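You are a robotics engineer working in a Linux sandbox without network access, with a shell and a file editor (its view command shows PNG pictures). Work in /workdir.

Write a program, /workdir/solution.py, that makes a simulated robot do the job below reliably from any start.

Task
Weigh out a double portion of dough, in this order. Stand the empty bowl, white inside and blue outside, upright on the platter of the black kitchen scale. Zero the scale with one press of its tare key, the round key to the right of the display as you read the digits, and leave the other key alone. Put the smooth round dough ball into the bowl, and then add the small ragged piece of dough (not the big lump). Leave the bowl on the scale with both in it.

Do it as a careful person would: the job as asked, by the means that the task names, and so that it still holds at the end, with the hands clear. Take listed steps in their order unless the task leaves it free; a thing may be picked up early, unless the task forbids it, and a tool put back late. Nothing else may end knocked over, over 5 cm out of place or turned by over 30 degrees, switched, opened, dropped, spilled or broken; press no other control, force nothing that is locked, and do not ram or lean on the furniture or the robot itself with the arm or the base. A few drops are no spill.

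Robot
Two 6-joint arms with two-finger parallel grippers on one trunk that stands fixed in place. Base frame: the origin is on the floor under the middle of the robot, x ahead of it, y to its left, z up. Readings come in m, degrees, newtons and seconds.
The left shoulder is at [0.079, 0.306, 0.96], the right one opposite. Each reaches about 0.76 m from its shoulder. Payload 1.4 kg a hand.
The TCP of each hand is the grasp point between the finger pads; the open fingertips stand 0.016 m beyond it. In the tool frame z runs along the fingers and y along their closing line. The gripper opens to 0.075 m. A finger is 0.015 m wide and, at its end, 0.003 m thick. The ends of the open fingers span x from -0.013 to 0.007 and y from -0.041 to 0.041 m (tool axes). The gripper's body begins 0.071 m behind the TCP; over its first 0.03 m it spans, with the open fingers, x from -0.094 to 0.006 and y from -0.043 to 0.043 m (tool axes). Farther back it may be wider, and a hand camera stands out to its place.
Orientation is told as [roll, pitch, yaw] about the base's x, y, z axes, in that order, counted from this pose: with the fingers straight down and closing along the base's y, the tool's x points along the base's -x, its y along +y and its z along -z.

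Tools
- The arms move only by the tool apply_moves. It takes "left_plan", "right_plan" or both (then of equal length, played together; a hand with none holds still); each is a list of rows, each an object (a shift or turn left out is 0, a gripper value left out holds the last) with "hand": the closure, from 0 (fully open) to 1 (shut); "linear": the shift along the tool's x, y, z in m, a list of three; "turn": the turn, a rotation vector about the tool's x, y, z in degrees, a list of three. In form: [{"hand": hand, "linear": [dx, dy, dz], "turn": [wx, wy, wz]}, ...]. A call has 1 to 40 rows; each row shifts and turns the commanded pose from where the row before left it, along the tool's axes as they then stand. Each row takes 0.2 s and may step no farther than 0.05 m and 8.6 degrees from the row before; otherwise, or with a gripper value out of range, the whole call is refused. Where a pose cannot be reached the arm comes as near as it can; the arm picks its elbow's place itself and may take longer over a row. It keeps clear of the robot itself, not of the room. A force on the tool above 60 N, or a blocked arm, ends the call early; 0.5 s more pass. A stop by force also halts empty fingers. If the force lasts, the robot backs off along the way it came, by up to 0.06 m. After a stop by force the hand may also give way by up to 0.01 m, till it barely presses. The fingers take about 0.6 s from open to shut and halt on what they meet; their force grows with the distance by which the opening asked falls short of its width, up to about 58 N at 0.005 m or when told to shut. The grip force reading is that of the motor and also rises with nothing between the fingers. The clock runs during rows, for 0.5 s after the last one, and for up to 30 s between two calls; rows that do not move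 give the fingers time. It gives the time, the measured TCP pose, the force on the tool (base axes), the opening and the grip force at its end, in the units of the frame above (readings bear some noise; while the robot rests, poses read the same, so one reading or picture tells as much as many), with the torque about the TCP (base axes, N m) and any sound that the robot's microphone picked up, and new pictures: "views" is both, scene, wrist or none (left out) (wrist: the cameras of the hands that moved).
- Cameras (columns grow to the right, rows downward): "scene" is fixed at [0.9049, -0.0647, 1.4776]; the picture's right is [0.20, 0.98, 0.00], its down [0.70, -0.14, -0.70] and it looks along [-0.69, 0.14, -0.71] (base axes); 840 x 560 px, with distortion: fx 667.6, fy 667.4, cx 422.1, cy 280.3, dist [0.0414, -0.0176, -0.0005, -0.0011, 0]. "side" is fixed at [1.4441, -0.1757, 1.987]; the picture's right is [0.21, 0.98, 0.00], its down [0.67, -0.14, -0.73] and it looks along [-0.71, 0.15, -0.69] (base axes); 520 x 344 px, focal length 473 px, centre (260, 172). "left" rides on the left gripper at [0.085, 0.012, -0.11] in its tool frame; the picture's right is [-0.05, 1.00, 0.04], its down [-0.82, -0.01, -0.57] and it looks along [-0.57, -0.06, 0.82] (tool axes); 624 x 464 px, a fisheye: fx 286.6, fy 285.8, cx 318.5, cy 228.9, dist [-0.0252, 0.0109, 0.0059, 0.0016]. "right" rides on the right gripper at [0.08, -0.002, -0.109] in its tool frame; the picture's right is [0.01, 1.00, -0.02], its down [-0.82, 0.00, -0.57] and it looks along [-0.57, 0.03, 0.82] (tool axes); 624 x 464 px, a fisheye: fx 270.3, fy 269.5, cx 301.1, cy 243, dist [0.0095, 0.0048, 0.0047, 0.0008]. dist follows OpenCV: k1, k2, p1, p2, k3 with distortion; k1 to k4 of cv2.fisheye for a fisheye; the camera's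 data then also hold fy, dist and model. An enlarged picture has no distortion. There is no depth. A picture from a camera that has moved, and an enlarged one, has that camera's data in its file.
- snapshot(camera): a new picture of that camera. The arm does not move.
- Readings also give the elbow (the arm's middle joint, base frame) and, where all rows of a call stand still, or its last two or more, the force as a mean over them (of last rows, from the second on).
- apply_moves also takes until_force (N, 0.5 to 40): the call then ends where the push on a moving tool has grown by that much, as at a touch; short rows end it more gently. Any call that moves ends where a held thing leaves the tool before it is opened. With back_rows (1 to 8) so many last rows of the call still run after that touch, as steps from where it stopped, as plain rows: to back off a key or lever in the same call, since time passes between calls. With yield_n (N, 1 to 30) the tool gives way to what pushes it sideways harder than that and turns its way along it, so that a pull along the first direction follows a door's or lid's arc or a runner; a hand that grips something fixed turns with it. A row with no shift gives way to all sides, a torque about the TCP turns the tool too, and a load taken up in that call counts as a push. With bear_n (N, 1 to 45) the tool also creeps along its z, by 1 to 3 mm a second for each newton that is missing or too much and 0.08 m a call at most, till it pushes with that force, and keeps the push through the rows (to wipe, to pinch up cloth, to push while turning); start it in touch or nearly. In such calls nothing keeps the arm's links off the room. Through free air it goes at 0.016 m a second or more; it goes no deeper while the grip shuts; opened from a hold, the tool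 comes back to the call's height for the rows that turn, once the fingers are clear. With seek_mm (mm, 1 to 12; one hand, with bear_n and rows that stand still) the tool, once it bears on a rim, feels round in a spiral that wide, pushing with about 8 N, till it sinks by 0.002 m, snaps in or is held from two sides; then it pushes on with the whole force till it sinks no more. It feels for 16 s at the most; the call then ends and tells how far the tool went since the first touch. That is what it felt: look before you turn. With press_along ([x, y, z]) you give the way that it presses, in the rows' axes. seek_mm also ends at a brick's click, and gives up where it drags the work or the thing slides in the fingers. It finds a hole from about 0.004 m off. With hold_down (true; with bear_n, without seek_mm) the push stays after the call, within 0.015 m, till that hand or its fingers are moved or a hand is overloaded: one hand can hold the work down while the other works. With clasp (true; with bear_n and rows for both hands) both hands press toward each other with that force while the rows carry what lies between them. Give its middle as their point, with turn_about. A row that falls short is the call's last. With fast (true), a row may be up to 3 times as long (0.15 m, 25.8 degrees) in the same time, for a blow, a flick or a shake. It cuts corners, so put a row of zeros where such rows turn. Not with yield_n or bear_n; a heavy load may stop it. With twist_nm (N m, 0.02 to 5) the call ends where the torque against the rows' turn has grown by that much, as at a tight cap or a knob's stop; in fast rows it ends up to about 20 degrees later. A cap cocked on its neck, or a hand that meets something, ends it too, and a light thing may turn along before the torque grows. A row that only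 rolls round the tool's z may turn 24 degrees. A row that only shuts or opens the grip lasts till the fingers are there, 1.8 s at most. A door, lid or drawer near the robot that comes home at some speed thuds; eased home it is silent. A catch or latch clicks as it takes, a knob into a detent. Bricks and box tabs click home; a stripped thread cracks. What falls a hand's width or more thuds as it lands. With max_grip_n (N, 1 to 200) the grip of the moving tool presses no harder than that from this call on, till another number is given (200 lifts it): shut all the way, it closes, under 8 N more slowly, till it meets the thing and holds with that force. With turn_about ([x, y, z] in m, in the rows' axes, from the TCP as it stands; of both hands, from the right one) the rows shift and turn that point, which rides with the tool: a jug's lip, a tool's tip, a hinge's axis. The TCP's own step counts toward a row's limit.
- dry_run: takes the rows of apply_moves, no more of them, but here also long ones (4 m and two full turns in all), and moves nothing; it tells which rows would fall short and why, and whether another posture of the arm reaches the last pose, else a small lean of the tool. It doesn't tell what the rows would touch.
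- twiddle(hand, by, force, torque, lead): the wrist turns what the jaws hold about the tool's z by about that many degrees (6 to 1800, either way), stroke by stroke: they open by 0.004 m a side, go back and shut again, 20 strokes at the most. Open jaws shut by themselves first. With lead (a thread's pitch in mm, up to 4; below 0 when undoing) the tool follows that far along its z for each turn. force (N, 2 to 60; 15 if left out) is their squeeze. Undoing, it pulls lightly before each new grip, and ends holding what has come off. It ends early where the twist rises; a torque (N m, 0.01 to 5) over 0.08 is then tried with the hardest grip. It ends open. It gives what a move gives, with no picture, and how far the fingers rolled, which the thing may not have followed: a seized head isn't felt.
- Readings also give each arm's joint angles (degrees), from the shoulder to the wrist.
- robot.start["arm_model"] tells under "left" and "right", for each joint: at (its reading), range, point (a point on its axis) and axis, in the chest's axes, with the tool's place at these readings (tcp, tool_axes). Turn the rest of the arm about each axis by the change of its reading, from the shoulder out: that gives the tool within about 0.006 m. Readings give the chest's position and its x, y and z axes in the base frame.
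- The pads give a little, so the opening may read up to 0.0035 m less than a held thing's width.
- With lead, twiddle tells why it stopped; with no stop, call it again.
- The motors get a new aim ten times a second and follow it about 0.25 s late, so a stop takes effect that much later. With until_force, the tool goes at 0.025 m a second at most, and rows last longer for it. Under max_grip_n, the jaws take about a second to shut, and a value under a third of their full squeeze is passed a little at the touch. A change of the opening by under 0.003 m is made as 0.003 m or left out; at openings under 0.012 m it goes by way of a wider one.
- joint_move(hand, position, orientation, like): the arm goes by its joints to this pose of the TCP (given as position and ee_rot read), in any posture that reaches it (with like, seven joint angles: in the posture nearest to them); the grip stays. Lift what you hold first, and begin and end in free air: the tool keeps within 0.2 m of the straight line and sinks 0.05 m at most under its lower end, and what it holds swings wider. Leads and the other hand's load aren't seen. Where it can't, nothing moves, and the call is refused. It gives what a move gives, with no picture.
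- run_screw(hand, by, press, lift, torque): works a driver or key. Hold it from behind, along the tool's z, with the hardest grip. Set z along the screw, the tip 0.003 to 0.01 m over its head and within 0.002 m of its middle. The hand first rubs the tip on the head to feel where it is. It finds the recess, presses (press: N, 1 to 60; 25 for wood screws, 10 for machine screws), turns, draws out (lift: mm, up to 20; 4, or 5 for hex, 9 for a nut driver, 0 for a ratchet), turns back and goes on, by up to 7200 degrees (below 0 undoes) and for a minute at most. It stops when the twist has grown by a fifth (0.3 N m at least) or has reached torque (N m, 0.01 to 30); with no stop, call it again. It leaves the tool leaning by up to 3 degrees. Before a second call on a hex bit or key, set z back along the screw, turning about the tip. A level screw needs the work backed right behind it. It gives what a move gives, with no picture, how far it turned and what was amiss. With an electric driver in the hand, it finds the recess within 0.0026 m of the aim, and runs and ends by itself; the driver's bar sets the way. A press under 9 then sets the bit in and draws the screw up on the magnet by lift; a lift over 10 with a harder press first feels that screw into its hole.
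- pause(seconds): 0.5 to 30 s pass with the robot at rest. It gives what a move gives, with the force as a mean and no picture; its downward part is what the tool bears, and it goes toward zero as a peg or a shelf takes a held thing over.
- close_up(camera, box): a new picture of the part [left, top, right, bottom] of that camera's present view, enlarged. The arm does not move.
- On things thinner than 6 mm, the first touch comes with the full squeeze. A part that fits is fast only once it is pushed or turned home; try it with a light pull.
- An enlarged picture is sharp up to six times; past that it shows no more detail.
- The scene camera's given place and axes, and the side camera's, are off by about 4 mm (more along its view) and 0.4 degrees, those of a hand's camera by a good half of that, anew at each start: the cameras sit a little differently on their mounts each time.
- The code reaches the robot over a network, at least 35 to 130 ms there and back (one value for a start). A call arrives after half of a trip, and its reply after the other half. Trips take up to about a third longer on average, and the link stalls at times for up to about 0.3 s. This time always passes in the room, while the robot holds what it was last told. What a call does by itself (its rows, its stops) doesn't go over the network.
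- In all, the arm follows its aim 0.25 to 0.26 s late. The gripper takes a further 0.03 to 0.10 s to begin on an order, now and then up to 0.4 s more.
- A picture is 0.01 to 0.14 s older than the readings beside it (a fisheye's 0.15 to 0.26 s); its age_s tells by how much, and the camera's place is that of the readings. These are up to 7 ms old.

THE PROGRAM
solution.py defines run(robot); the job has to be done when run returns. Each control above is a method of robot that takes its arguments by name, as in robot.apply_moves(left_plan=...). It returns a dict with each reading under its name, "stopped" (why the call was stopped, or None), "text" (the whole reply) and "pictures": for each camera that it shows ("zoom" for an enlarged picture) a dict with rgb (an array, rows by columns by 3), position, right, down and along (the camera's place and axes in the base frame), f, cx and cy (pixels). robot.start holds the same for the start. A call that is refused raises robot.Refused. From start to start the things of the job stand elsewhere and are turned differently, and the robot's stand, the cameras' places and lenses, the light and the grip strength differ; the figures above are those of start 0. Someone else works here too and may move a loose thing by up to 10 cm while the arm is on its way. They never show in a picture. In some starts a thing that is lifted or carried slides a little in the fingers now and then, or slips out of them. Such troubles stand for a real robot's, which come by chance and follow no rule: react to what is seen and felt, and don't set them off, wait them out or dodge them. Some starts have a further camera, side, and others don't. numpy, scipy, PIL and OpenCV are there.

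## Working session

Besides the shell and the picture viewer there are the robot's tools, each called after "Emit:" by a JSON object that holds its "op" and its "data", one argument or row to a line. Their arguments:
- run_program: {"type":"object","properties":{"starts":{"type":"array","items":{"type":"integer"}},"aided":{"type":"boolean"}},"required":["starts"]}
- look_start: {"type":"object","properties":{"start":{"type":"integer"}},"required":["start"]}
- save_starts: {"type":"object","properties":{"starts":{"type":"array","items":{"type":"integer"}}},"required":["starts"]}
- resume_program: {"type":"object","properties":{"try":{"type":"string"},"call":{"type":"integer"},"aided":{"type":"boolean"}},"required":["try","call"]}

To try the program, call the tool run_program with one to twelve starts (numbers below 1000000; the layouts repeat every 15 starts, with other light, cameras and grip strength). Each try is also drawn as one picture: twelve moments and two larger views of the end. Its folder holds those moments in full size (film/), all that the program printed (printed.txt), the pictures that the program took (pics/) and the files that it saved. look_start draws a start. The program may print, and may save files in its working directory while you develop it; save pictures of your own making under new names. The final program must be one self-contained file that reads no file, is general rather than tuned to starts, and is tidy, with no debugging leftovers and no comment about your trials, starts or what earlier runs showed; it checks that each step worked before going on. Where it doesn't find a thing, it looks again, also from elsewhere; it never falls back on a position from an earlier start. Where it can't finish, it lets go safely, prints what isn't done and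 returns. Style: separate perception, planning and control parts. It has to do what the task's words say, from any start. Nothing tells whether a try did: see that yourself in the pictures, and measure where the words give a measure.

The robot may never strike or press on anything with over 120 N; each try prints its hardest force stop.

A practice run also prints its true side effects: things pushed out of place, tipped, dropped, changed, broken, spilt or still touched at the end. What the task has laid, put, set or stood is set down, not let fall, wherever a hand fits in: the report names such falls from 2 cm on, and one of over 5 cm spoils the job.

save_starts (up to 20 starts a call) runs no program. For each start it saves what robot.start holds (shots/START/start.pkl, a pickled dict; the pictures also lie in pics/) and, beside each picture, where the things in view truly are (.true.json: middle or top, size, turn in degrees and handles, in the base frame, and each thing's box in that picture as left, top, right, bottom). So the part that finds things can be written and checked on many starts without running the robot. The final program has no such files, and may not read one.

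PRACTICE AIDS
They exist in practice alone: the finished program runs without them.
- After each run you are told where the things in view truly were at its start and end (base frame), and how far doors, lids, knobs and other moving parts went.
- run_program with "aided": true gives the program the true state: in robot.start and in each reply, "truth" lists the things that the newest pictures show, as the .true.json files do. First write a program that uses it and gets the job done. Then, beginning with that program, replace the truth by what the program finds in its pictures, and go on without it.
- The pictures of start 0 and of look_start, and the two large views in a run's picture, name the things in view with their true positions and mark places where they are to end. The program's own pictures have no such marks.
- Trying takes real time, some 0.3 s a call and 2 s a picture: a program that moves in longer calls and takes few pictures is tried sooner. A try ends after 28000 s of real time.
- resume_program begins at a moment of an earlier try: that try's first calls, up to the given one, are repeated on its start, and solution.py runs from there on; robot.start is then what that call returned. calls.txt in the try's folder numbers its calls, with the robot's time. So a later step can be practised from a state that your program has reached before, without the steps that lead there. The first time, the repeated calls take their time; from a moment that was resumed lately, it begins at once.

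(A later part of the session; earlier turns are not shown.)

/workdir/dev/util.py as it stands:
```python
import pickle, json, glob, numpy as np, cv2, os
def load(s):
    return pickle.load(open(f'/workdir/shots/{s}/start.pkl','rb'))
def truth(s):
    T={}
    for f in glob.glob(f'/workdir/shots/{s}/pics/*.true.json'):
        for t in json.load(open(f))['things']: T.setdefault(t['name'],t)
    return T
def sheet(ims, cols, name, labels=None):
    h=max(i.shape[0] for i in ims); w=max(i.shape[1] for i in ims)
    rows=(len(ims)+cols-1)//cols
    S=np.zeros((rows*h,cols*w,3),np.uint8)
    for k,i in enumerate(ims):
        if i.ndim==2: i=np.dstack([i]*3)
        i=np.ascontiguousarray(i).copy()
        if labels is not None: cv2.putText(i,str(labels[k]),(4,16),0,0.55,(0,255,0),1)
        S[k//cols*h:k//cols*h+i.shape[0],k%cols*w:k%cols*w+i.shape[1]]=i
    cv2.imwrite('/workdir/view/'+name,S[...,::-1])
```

View /workdir/view/sc0.png

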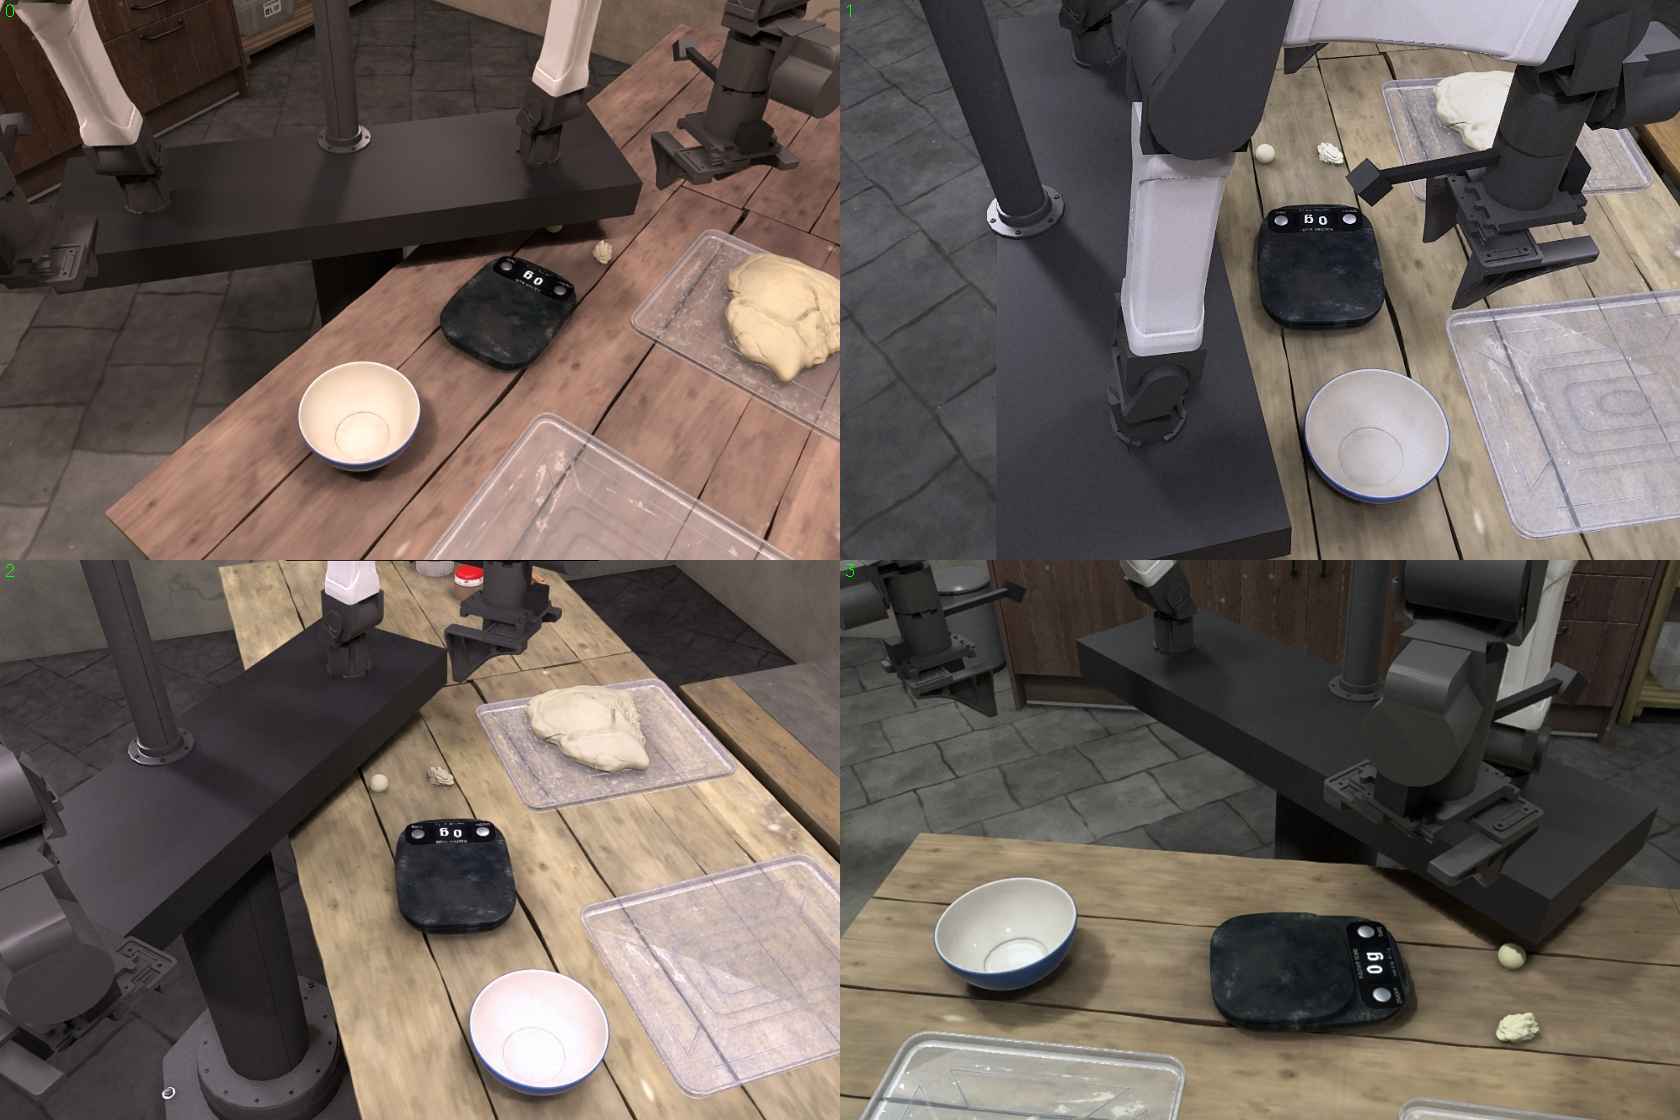

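View /workdir/view/sc4.png

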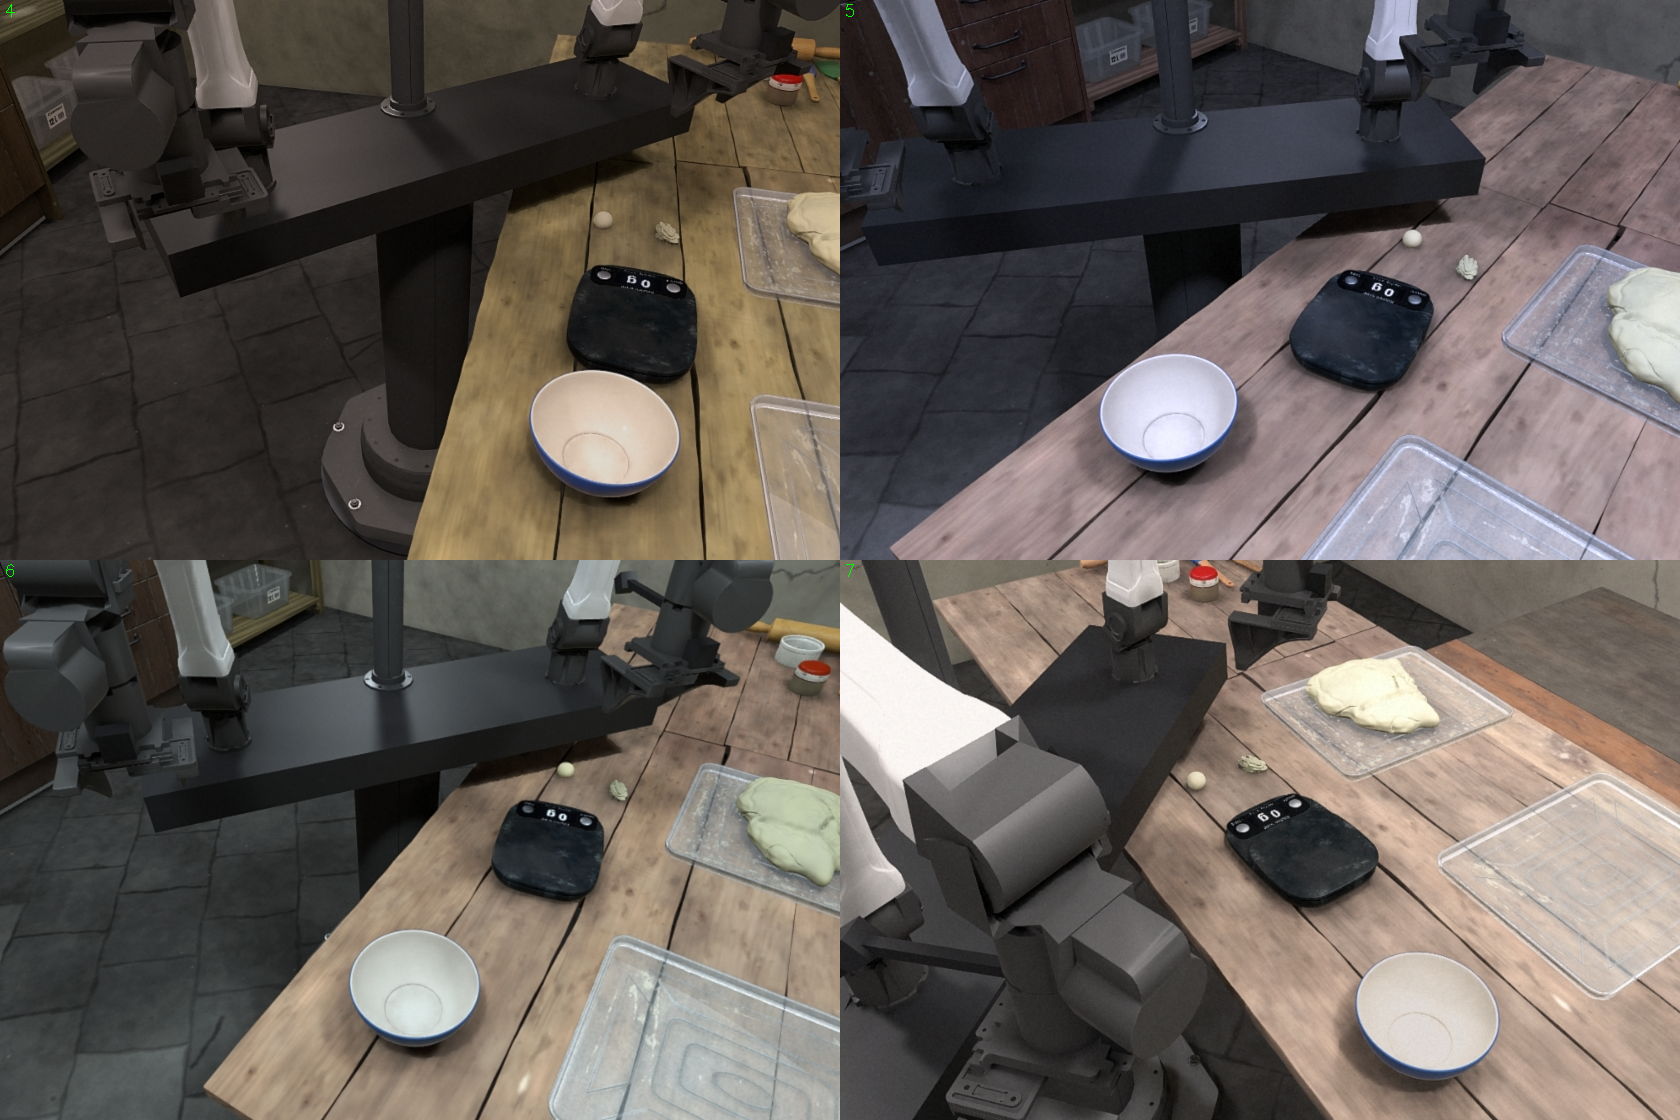

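View /workdir/view/sc8.png

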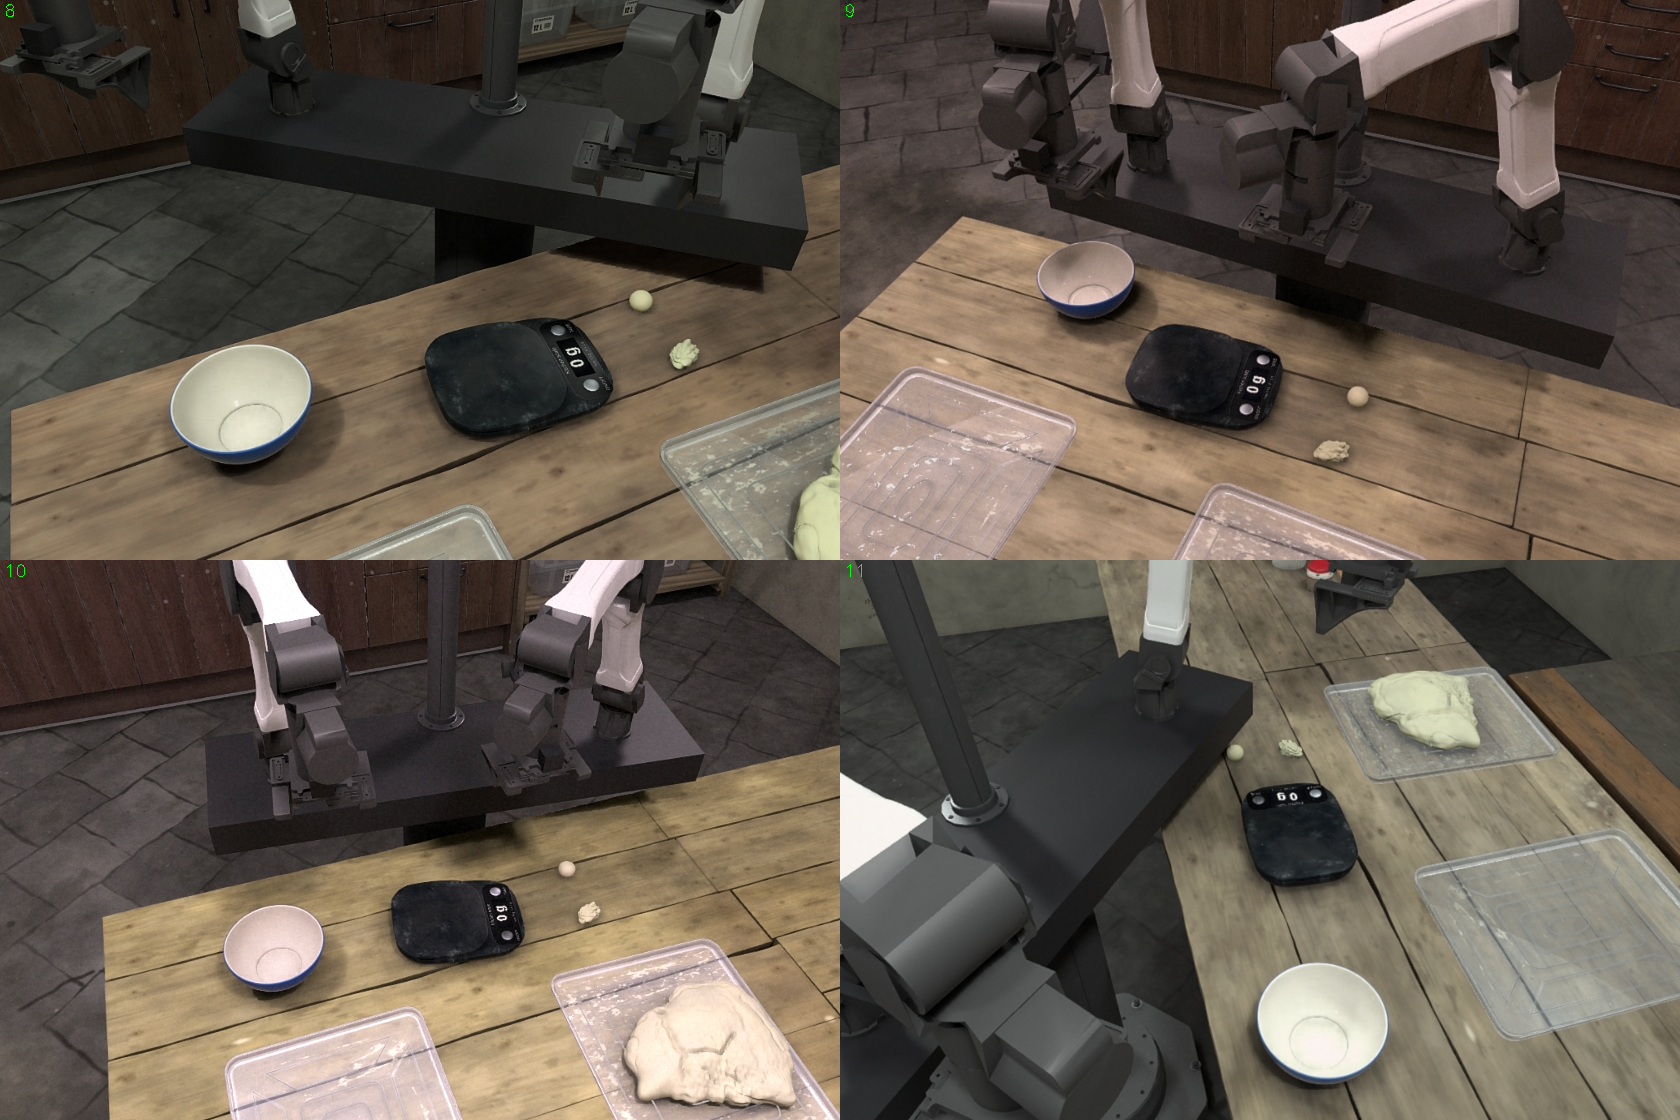

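```bash
cd /workdir/dev; cat > cam0.py <<'E'
import numpy as np, cv2
class Cam:
    def __init__(s,p):
        s.p=np.array(p['position'],float); R=np.array([p['right'],p['down'],p['along']],float).T
        u,_,v=np.linalg.svd(R); s.R=u@v
        s.K=np.array([[p['f'],0,p['cx']],[0,p.get('fy',p['f']),p['cy']],[0,0,1.]]); s.model=p.get('model'); s.d=np.array(p.get('dist',np.zeros(5)),float); s.rgb=p.get('rgb')
    def rays(s,uv):
        uv=np.array(uv,float).reshape(-1,1,2)
        n=(cv2.fisheye.undistortPoints(uv,s.K,s.d) if s.model=='fisheye' else cv2.undistortPoints(uv,s.K,s.d)).reshape(-1,2)
        r=np.c_[n,np.ones(len(n))]@s.R.T
        return r/np.linalg.norm(r,axis=1,keepdims=True)
def tri(obs):
    A=np.zeros((3,3));b=np.zeros(3)
    for c,uv in obs:
        r=c.rays(uv)[0];M=np.eye(3)-np.outer(r,r);A+=M;b+=M@c.p
    x=np.linalg.solve(A,b)
    return x.round(4),[round(float(np.linalg.norm(np.cross(c.rays(uv)[0],x-c.p))),4) for c,uv in obs]
E
python3 -c "
from util import *; from cam0 import *
C={s:Cam(load(s)['pictures']['scene']) for s in range(12)}
print(tri([(C[0],(642,183)),(C[2],(447,88)),(C[3],(710,343)),(C[5],(644,159)),(C[8],(807,231)),(C[9],(774,334))]))
print(tri([(C[0],(635,214)),(C[2],(445,123)),(C[3],(701,373)),(C[5],(639,193)),(C[8],(791,270)),(C[9],(764,367))]))
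print(tri([(C[1],(451,527)),(C[3],(236,79)),(C[4],(167,259)),(C[6],(143,238)),(C[8],(183,130)),(C[10],(208,264))]))
print(tri([(C[0],(588,108)),(C[7],(249,66)),(C[8],(795,137)),(C[9],(790,228)),(C[3],(818,246)),(C[11],(290,90))]))
for s in range(20):
    m=load(s)['arm_model']; print(s,m['left']['at'],m['right']['at'])
sheet([load(s)['pictures']['left']['rgb'] for s in [1,2,3,4,5,9]],3,'l.png',[1,2,3,4,5,9])
"
```

```text
(array([0.1643, 0.4293, 0.8605]), [0.0064, 0.0027, 0.0007, 0.0024, 0.007, 0.0044])
(array([0.1623, 0.4309, 0.8008]), [0.0081, 0.0087, 0.0124, 0.0043, 0.006, 0.0019])
(array([ 0.1631, -0.4371,  0.8594]), [0.006, 0.0078, 0.0053, 0.0067, 0.0102, 0.0063])
(array([-0.0766,  0.4311,  0.8605]), [0.0173, 0.007, 0.0057, 0.0035, 0.0052, 0.0046])
0 [-18.37, 7.2, 0.0, 97.09, 76.33, 90.08, -18.48] [-8.73, 7.39, 0.0, 97.65, 75.4, 90.52, -8.62]
1 [45.09, 19.35, 0.0, 75.58, 84.7, 90.26, 44.89] [3.49, 11.41, 0.0, 92.9, 75.56, 89.59, 3.51]
2 [11.74, 7.23, 0.0, 95.98, 77.22, 89.77, 11.78] [-22.82, 5.79, 0.0, 97.93, 76.21, 90.32, -22.55]
3 [-19.01, 9.0, 0.0, 92.83, 77.87, 90.47, -19.19] [-0.22, 26.67, 0.0, 93.37, 59.61, 90.43, -0.26]
4 [16.49, 13.52, 0.0, 91.19, 75.01, 90.31, 16.43] [-25.29, 5.52, 0.0, 101.48, 73.14, 90.55, -25.22]
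5 [0.88, -5.07, 0.0, 98.63, 86.47, 90.45, 0.92] [-11.96, 6.97, 0.0, 97.41, 76.13, 90.36, -11.96]
6 [15.69, 12.76, 0.0, 91.28, 76.38, 90.49, 15.81] [-21.03, 6.16, 0.0, 99.05, 74.59, 90.13, -20.85]
7 [24.27, 4.1, 0.0, 95.57, 80.01, 89.73, 24.32] [-22.12, 5.97, 0.0, 100.38, 73.83, 90.54, -22.01]
8 [13.15, 9.02, 0.0, 94.49, 76.47, 89.58, 13.12] [-20.62, 6.02, 0.0, 97.96, 75.83, 89.99, -20.35]
9 [44.22, 17.05, 0.0, 87.09, 75.54, 89.56, 44.12] [10.21, 5.24, 0.0, 95.92, 78.57, 89.65, 10.26]
10 [46.44, 21.4, 0.0, 79.78, 78.46, 90.21, 46.25] [9.19, 4.17, 0.0, 92.7, 82.81, 89.56, 9.2]
11 [-19.03, 7.37, 0.0, 84.86, 87.61, 90.46, -19.73] [-8.7, 7.27, 0.0, 96.64, 76.51, 90.54, -8.58]
12 [2.38, -3.94, 0.0, 100.92, 83.07, 90.0, 2.33] [-0.21, 26.7, 0.0, 93.4, 59.87, 90.41, -0.24]
13 [14.83, 11.47, 0.0, 89.29, 79.16, 89.56, 14.85] [-21.2, 6.27, 0.0, 101.32, 72.4, 90.54, -21.12]
14 [-13.11, 3.61, 0.0, 102.72, 73.66, 89.51, -13.7] [-10.92, 7.35, 0.0, 99.83, 73.46, 90.25, -10.9]
15 [-14.7, -7.87, 0.0, 112.3, 76.36, 90.1, -15.22] [-8.69, 7.31, 0.0, 97.8, 75.32, 90.53, -8.58]
16 [46.21, 21.52, 0.0, 74.36, 83.72, 90.28, 46.06] [14.5, 11.0, 0.0, 93.45, 75.46, 89.56, 14.53]
17 [9.81, 4.9, 0.0, 98.9, 77.18, 89.39, 9.88] [-22.9, 6.0, 0.0, 97.73, 75.82, 90.7, -22.62]
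18 [2.89, -3.72, 0.0, 106.38, 77.26, 90.41, 2.91] [-8.75, 7.37, 0.0, 95.96, 77.25, 90.67, -8.66]
19 [27.25, 8.68, 0.0, 97.0, 74.01, 90.24, 27.12] [-25.59, 6.28, 0.0, 100.4, 73.63, 90.56, -25.53]
```

View /workdir/view/l.png

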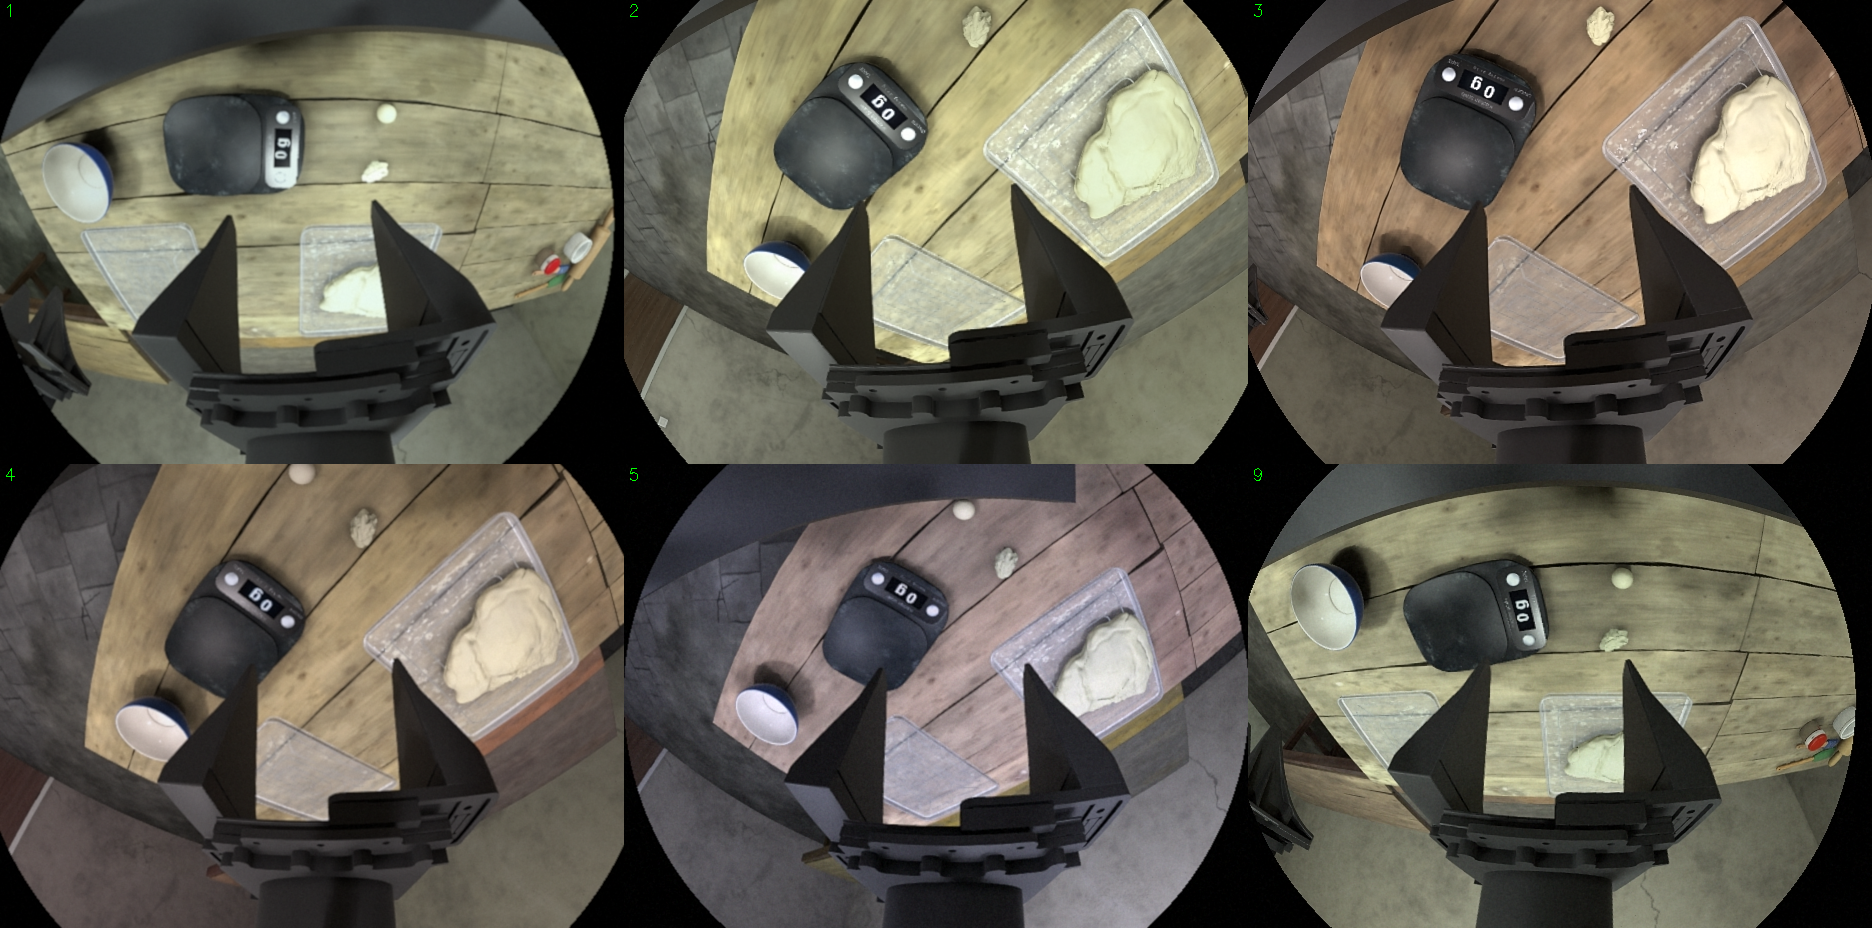

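```bash
cd /workdir; cat > solution.py <<'E'
import numpy as np, cv2, pickle
from scipy.spatial.transform import Rotation as Rot
DOWN=np.diag([-1.,1,-1])
def pose(r,h):
    return np.array(r[h+'_position']), Rot.from_euler('xyz',r[h+'_ee_rot'],degrees=True).as_matrix()@DOWN
def row(p0,R0,p1,R1):
    return {'linear':(R0.T@(p1-p0)).tolist(),'turn':Rot.from_matrix(R0.T@R1).as_rotvec(degrees=True).tolist()}
def run(robot):
    print([a for a in dir(robot) if not a.startswith('_')])
    s=robot.start
    p,R=pose(s,'left')
    r=robot.close_up(camera='scene',box=[430,240,630,380]); print(r['text']); print({k:(v if k!='rgb' else v.shape) for k,v in r['pictures']['zoom'].items()})
    r=robot.close_up(camera='scene',box=[620,0,840,200])
    r=robot.close_up(camera='left',box=[100,0,340,180]); print(r['text']); print({k:(v if k!='rgb' else v.shape) for k,v in r['pictures']['zoom'].items()})
    r=robot.close_up(camera='left',box=[120,170,500,450]); print(r['text']); print({k:(v if k!='rgb' else v.shape) for k,v in r['pictures']['zoom'].items()})
    for tilt in (0,20,40):
      for x in (0.26,0.2,0.15,0.09):
        R1=Rot.from_euler('y',tilt,degrees=True).as_matrix()@DOWN
        p1=np.array([0.33,0.335,0.74]); p2=np.array([x,0.335,0.74])
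        d=robot.dry_run(left_plan=[row(p,R,p1,R1),row(p1,R1,p2,R1)])
        print(tilt,x,d['text'])
    print(d)
    for i in range(3):
        r=robot.apply_moves(left_plan=[{}]); print(r['left_position'],r['left_ee_rot'],r['left_force'],r['time_s'])
    print(r['text'])
    for i in range(4):
        r=robot.apply_moves(left_plan=[{'linear':[0,0,0.02]}]); print(r['left_position'],r['left_ee_rot'],r['left_force'],r['time_s'])
    for i in range(8):
        r=robot.apply_moves(left_plan=[{'linear':[0,0,-0.003]}]); print(r['left_position'],r['left_ee_rot'],r['left_force'],r['time_s'])
    for i in range(8):
        r=robot.apply_moves(left_plan=[{'linear':[0,0.003,0]}]); print(r['left_position'],r['left_ee_rot'],r['left_force'],r['time_s'])
    for i in range(8):
        r=robot.apply_moves(left_plan=[{'linear':[0,-0.003,0]}]); print(r['left_position'],r['left_ee_rot'],r['left_force'],r['time_s'])
    print(r['text'])
E
```

```text
(no output)
```

Emit:
{"op": "run_program", "data": {
  "starts": [0],
  "aided": true
}}

```text
start 0: the program ran to its end; ended at 24 s after 47 calls; force stops 0; side effects: none; picture: runs/002_start0/film.png
truly, at the start (base frame, m): cereal bowl middle [0.435, -0.046, 0.754], turned 123.0 degrees; scale platter top [0.288, 0.179, 0.748], turned -136.0 degrees; tare key middle [0.183, 0.221, 0.741], slid to -0.0 (shut 0.0, open 0.002); dough ball middle [0.09, 0.335, 0.733]; torn dough piece middle [0.171, 0.392, 0.728]; power key middle [0.251, 0.286, 0.741], slid to -0.0 (shut 0.0, open 0.002); dough lump middle [0.356, 0.603, 0.746]; kitchen scale middle [0.268, 0.201, 0.734], turned -136.0 degrees; dough tray middle [0.382, 0.583, 0.729], turned 128.0 degrees
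truly, at the end (base frame, m): cereal bowl middle [0.435, -0.046, 0.754], turned 123.0 degrees; scale platter top [0.288, 0.179, 0.748], turned -136.0 degrees; tare key middle [0.183, 0.221, 0.741], slid to -0.0 (shut 0.0, open 0.002); dough ball middle [0.09, 0.335, 0.733]; torn dough piece middle [0.171, 0.392, 0.728]; power key middle [0.251, 0.286, 0.741], slid to -0.0 (shut 0.0, open 0.002); dough lump middle [0.356, 0.603, 0.746]; dough tray middle [0.382, 0.583, 0.729], turned 128.0 degrees; kitchen scale middle [0.268, 0.201, 0.734], turned -136.0 degrees
truly, parts that move: tare key slides from 0 (shut) to 2 (open) mm: -0 at the start, -0 to -0 on the way, -0 at the end; power key slides from 0 (shut) to 2 (open) mm: -0 at the start, -0 to -0 on the way, -0 at the end
] [2.8, 0.5, 2.8] 4.0
[0.3049, 0.3963, 0.9447] [0.0, 0.2, -0.1] [0.8, 0.0, 1.8] 4.7
[0.3067, 0.3966, 0.9247] [0.0, 0.2, -0.3] [0.9, 1.6, 3.0] 5.6
[0.306, 0.3975, 0.9046] [0.0, 0.2, -0.1] [1.5, 0.4, 2.8] 6.3
[0.306, 0.3971, 0.9047] [0.0, 0.2, -0.1] [2.1, 0.4, 0.9] 7.1
[0.3049, 0.3967, 0.905] [-0.1, 0.5, -0.1] [2.1, 0.7, 0.1] 7.8
[0.3021, 0.396, 0.9056] [-0.3, 1.1, -0.1] [1.4, 1.1, -0.5] 8.6
[0.3008, 0.3955, 0.9067] [-0.3, 1.3, -0.1] [-3.0, -1.1, -2.7] 9.3
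[0.3008, 0.3952, 0.9096] [-0.4, 1.4, -0.1] [0.5, -0.5, -2.4] 10.1
[0.3012, 0.3953, 0.9137] [-0.4, 1.3, -0.1] [-0.2, -0.5, -2.2] 10.8
[0.3011, 0.3951, 0.9167] [-0.4, 1.3, -0.1] [-0.4, -0.4, -1.6] 11.6
[0.3008, 0.3951, 0.9193] [-0.4, 1.4, -0.2] [-0.9, -1.8, -2.1] 12.3
[0.3018, 0.3961, 0.9199] [-0.3, 1.1, -0.1] [0.5, -1.0, -1.4] 13.1
[0.3012, 0.4001, 0.9211] [-0.3, 1.0, 0.0] [0.3, -0.8, 0.1] 13.8
[0.3013, 0.403, 0.9223] [-0.2, 0.9, 0.0] [-2.3, -1.4, -1.8] 14.6
[0.3012, 0.4063, 0.9231] [-0.1, 0.6, 0.0] [-1.4, -0.7, -1.0] 15.3
[0.3008, 0.409, 0.9236] [-0.1, 0.6, 0.0] [-5.0, -2.4, -2.6] 16.1
[0.3014, 0.4119, 0.9233] [-0.1, 0.6, 0.0] [-2.7, -2.5, -1.0] 16.9
[0.3019, 0.4157, 0.9243] [-0.1, 0.5, 0.0] [-2.3, -1.1, -1.2] 17.6
[0.3019, 0.418, 0.924] [-0.1, 0.5, 0.0] [-4.0, -1.0, -0.5] 18.4
[0.3025, 0.417, 0.9241] [-0.1, 0.5, -0.2] [-3.1, -0.4, -0.7] 19.1
[0.3031, 0.4147, 0.924] [-0.1, 0.5, -0.2] [-1.3, 0.4, -0.7] 19.9
[0.3047, 0.4118, 0.9239] [-0.1, 0.5, -0.2] [0.0, 0.0, -0.6] 20.6
[0.3056, 0.4096, 0.9239] [-0.1, 0.5, -0.2] [2.1, 2.0, 1.0] 21.4
[0.3052, 0.407, 0.9231] [-0.2, 0.7, -0.2] [4.4, 3.4, 0.0] 22.1
[0.3055, 0.4036, 0.9228] [-0.2, 0.7, -0.2] [3.4, 1.6, 1.3] 22.9
[0.304, 0.3998, 0.9224] [-0.2, 0.8, -0.2] [3.4, 2.0, 0.1] 23.6
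[0.304, 0.397, 0.9224] [-0.2, 0.9, -0.2] [3.2, 2.6, 1.4] 24.4
time_s: 24.4
left_position: [0.304, 0.397, 0.9224]
left_ee_rot: [-0.2, 0.9, -0.2]
left_force: [3.2, 2.6, 1.4]
left_moment: [-0.04, 0.04, -0.03]
left_finger_gap: 0.0751
left_grip_force: 0.0
left_joint angles: [-18.6, 9.2, 0.0, 107.9, 63.8, 90.1, -18.7]
left_elbow: [0.119, 0.32, 1.2212]
right_position: [0.3165, -0.3474, 0.9762]
right_ee_rot: [-0.5, 0.5, -0.1]
right_force: [-0.1, 0.7, -0.6]
right_moment: [0.01, -0.01, 0.02]
right_finger_gap: 0.0751
right_grip_force: 0.0
right_joint angles: [-8.7, 7.4, 0.0, 97.6, 75.4, 90.5, -8.6]
right_elbow: [0.1128, -0.308, 1.222]
left joints allow a turn about the tool's z of: [100.0, -140.0]
chest position: [-0.0001, 0.0001, 0.9601]
chest axes: [[1.0, 0.0, 0.0], [0.0, 1.0, 0.0], [0.0, 0.0, 1.0]]
```

```bash
cd /workdir; ls runs/002_start0 runs/002_start0/pics; grep -v -E '^(left|right|chest)[_ ]' runs/002_start0/printed.txt | cut -c1-700 | head -50; head -8 runs/002_start0/calls.txt
```

```text
runs/002_start0:
calls.txt
film
film.png
pics
printed.txt
solution.py

runs/002_start0/pics:
000_left.json
000_left.png
000_right.json
000_right.png
000_scene.json
000_scene.png
000_side.json
000_side.png
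001_zoom.json
001_zoom.png
002_zoom.json
002_zoom.png
003_zoom.json
003_zoom.png
004_zoom.json
004_zoom.png
['Refused', 'start']
4.03 times; it has an f, cx and cy of its own
{'position': array([ 0.9049, -0.0647,  1.4776]), 'right': array([0.1983, 0.9801, 0.    ]), 'down': array([ 0.6979, -0.1412, -0.7021]), 'along': array([-0.6881,  0.1392, -0.7121]), 'f': 2691.2, 'cx': -13.8, 'cy': 162.4, 'age_s': 0.018, 'rgb': (564, 840, 3)}
1.48 times; it has an f, cx and cy of its own
{'position': array([0.2184, 0.4079, 1.0899]), 'right': array([ 0.047 ,  0.998 , -0.0404]), 'down': array([ 0.8283, -0.0164,  0.5601]), 'along': array([ 0.5584, -0.0598, -0.8275]), 'f': 423.5, 'cx': 582.1, 'cy': 654.3, 'age_s': 0.209, 'rgb': (624, 624, 3)}
1.01 times; it has an f, cx and cy of its own
{'position': array([0.2184, 0.4079, 1.0899]), 'right': array([ 0.047 ,  0.998 , -0.0404]), 'down': array([ 0.8283, -0.0164,  0.5601]), 'along': array([ 0.5584, -0.0598, -0.8275]), 'f': 290.8, 'cx': 332.9, 'cy': 163.0, 'age_s': 0.202, 'rgb': (624, 624, 3)}
0 0.26 left hand would fall short: row 2 (row 2: the arm would meet the robot's body; short by 0.003 m and 0.0 degrees; no clear posture reaches the last pose from here; it does with the tool turned by [-11.0, 11.0, 0.0] degrees about the base axes)
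0 0.2 left hand would fall short: row 2 (row 2: the arm would meet the robot's body; short by 0.063 m and 0.0 degrees; no clear posture reaches the last pose from here; it does with the tool turned by [0.0, 15.0, 0.0] degrees about the base axes)
0 0.15 left hand would fall short: row 2 (row 2: the arm would meet the robot's body; short by 0.114 m and 0.0 degrees; no clear posture reaches the last pose from here; it does with the tool turned by [0.0, 30.0, 0.0] degrees about the base axes)
0 0.09 left hand would fall short: row 2 (row 2: the arm would meet the robot's body; short by 0.174 m and 0.0 degrees; no clear posture reaches the last pose from here)
20 0.26 every row is in reach
20 0.2 every row is in reach
20 0.15 left hand would fall short: row 2 (row 2: the arm would meet the robot's body; short by 0.006 m and 0.0 degrees; no clear posture reaches the last pose from here; it does with the tool turned by [-10.0, 11.0, 4.0] degrees about the base axes)
20 0.09 left hand would fall short: row 2 (row 2: the arm would meet the robot's body; short by 0.066 m and 0.0 degrees; no clear posture reaches the last pose from here)
40 0.26 every row is in reach
40 0.2 every row is in reach
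40 0.15 every row is in reach
40 0.09 left hand would fall short: row 2 (row 2: the arm would meet the robot's body; short by 0.036 m and 0.0 degrees; no clear posture reaches the last pose from here)
{'stopped': None, 'text': "left hand would fall short: row 2 (row 2: the arm would meet the robot's body; short by 0.036 m and 0.0 degrees; no clear posture reaches the last pose from here)", 'left hand would fall short': "row 2 (row 2: the arm would meet the robot's body; short by 0.036 m and 0.0 degrees; no clear posture reaches the last pose from here)", 'truth': [{'name': 'cereal bowl', 'centre': [0.435, -0.046, 0.754], 'size': [0.15, 0.148, 0.068], 'yaw': 123.0, 'tilt': 0, 'foot_top_z': [0.72, 0.788]}, {'name': 'scale platter', 'top': [0.288, 0.179, 0.748], 'size': [0.132, 0.124], 'yaw': -136.0}, {'name': 'tare key', 'centre': [0.183, 0.221, 0.741], 'handles': [[0.183, 0.221, 0.743]], '
[0.3034, 0.3956, 0.9799] [-0.1, 0.6, -0.1] [0.0, 0.1, -0.3] 1.7
[0.3034, 0.3956, 0.9799] [-0.1, 0.6, -0.1] [0.1, 0.8, -1.1] 2.5
[0.3034, 0.3956, 0.9799] [-0.1, 0.6, -0.1] [1.2, -0.4, -0.5] 3.2
time_s: 3.2
[0.3043, 0.3963, 0.9634] [0.0, 0.2, -0.1] [2.8, 0.5, 2.8] 4.0
[0.3049, 0.3963, 0.9447] [0.0, 0.2, -0.1] [0.8, 0.0, 1.8] 4.7
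[0.3067, 0.3966, 0.9247] [0.0, 0.2, -0.3] [0.9, 1.6, 3.0] 5.6
[0.306, 0.3975, 0.9046] [0.0, 0.2, -0.1] [1.5, 0.4, 2.8] 6.3
[0.306, 0.3971, 0.9047] [0.0, 0.2, -0.1] [2.1, 0.4, 0.9] 7.1
[0.3049, 0.3967, 0.905] [-0.1, 0.5, -0.1] [2.1, 0.7, 0.1] 7.8
[0.3021, 0.396, 0.9056] [-0.3, 1.1, -0.1] [1.4, 1.1, -0.5] 8.6
[0.3008, 0.3955, 0.9067] [-0.3, 1.3, -0.1] [-3.0, -1.1, -2.7] 9.3
[0.3008, 0.3952, 0.9096] [-0.4, 1.4, -0.1] [0.5, -0.5, -2.4] 10.1
[0.3012, 0.3953, 0.9137] [-0.4, 1.3, -0.1] [-0.2, -0.5, -2.2] 10.8
[0.3011, 0.3951, 0.9167] [-0.4, 1.3, -0.1] [-0.4, -0.4, -1.6] 11.6
[0.3008, 0.3951, 0.9193] [-0.4, 1.4, -0.2] [-0.9, -1.8, -2.1] 12.3
[0.3018, 0.3961, 0.9199] [-0.3, 1.1, -0.1] [0.5, -1.0, -1.4] 13.1
[0.3012, 0.4001, 0.9211] [-0.3, 1.0, 0.0] [0.3, -0.8, 0.1] 13.8
[0.3013, 0.403, 0.9223] [-0.2, 0.9, 0.0] [-2.3, -1.4, -1.8] 14.6
[0.3012, 0.4063, 0.9231] [-0.1, 0.6, 0.0] [-1.4, -0.7, -1.0] 15.3
[0.3008, 0.409, 0.9236] [-0.1, 0.6, 0.0] [-5.0, -2.4, -2.6] 16.1
[0.3014, 0.4119, 0.9233] [-0.1, 0.6, 0.0] [-2.7, -2.5, -1.0] 16.9
[0.3019, 0.4157, 0.9243] [-0.1, 0.5, 0.0] [-2.3, -1.1, -1.2] 17.6
[0.3019, 0.418, 0.924] [-0.1, 0.5, 0.0] [-4.0, -1.0, -0.5] 18.4
[0.3025, 0.417, 0.9241] [-0.1, 0.5, -0.2] [-3.1, -0.4, -0.7] 19.1
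[0.3031, 0.4147, 0.924] [-0.1, 0.5, -0.2] [-1.3, 0.4, -0.7] 19.9
[0.3047, 0.4118, 0.9239] [-0.1, 0.5, -0.2] [0.0, 0.0, -0.6] 20.6
[0.3056, 0.4096, 0.9239] [-0.1, 0.5, -0.2] [2.1, 2.0, 1.0] 21.4
[0.3052, 0.407, 0.9231] [-0.2, 0.7, -0.2] [4.4, 3.4, 0.0] 22.1
[0.3055, 0.4036, 0.9228] [-0.2, 0.7, -0.2] [3.4, 1.6, 1.3] 22.9
1 0.1 s close_up
2 0.1 s close_up
3 0.2 s close_up
4 0.3 s close_up
5 0.4 s dry_run
6 0.4 s dry_run
7 0.5 s dry_run
8 0.5 s dry_run
```

```bash
cd /workdir/dev; cat >> util.py <<'E'
def rd(f): return cv2.imread(f)[...,::-1].copy()
def pic(run,name):
    d=glob.glob(f'/workdir/runs/{run}*')[0]
    p=json.load(open(f'{d}/pics/{name}.json')); p['rgb']=rd(f'{d}/pics/{name}.png'); return p
def gam(i,g=0.6): return (255*(i/255.)**g).astype(np.uint8)
E
python3 -c "
from util import *
sheet([gam(pic('002',f'00{i}_zoom')['rgb'],[1,.55,1,.55][i-1]) for i in (1,2,3,4)],2,'a.png')"
```

```text
(no output)
```

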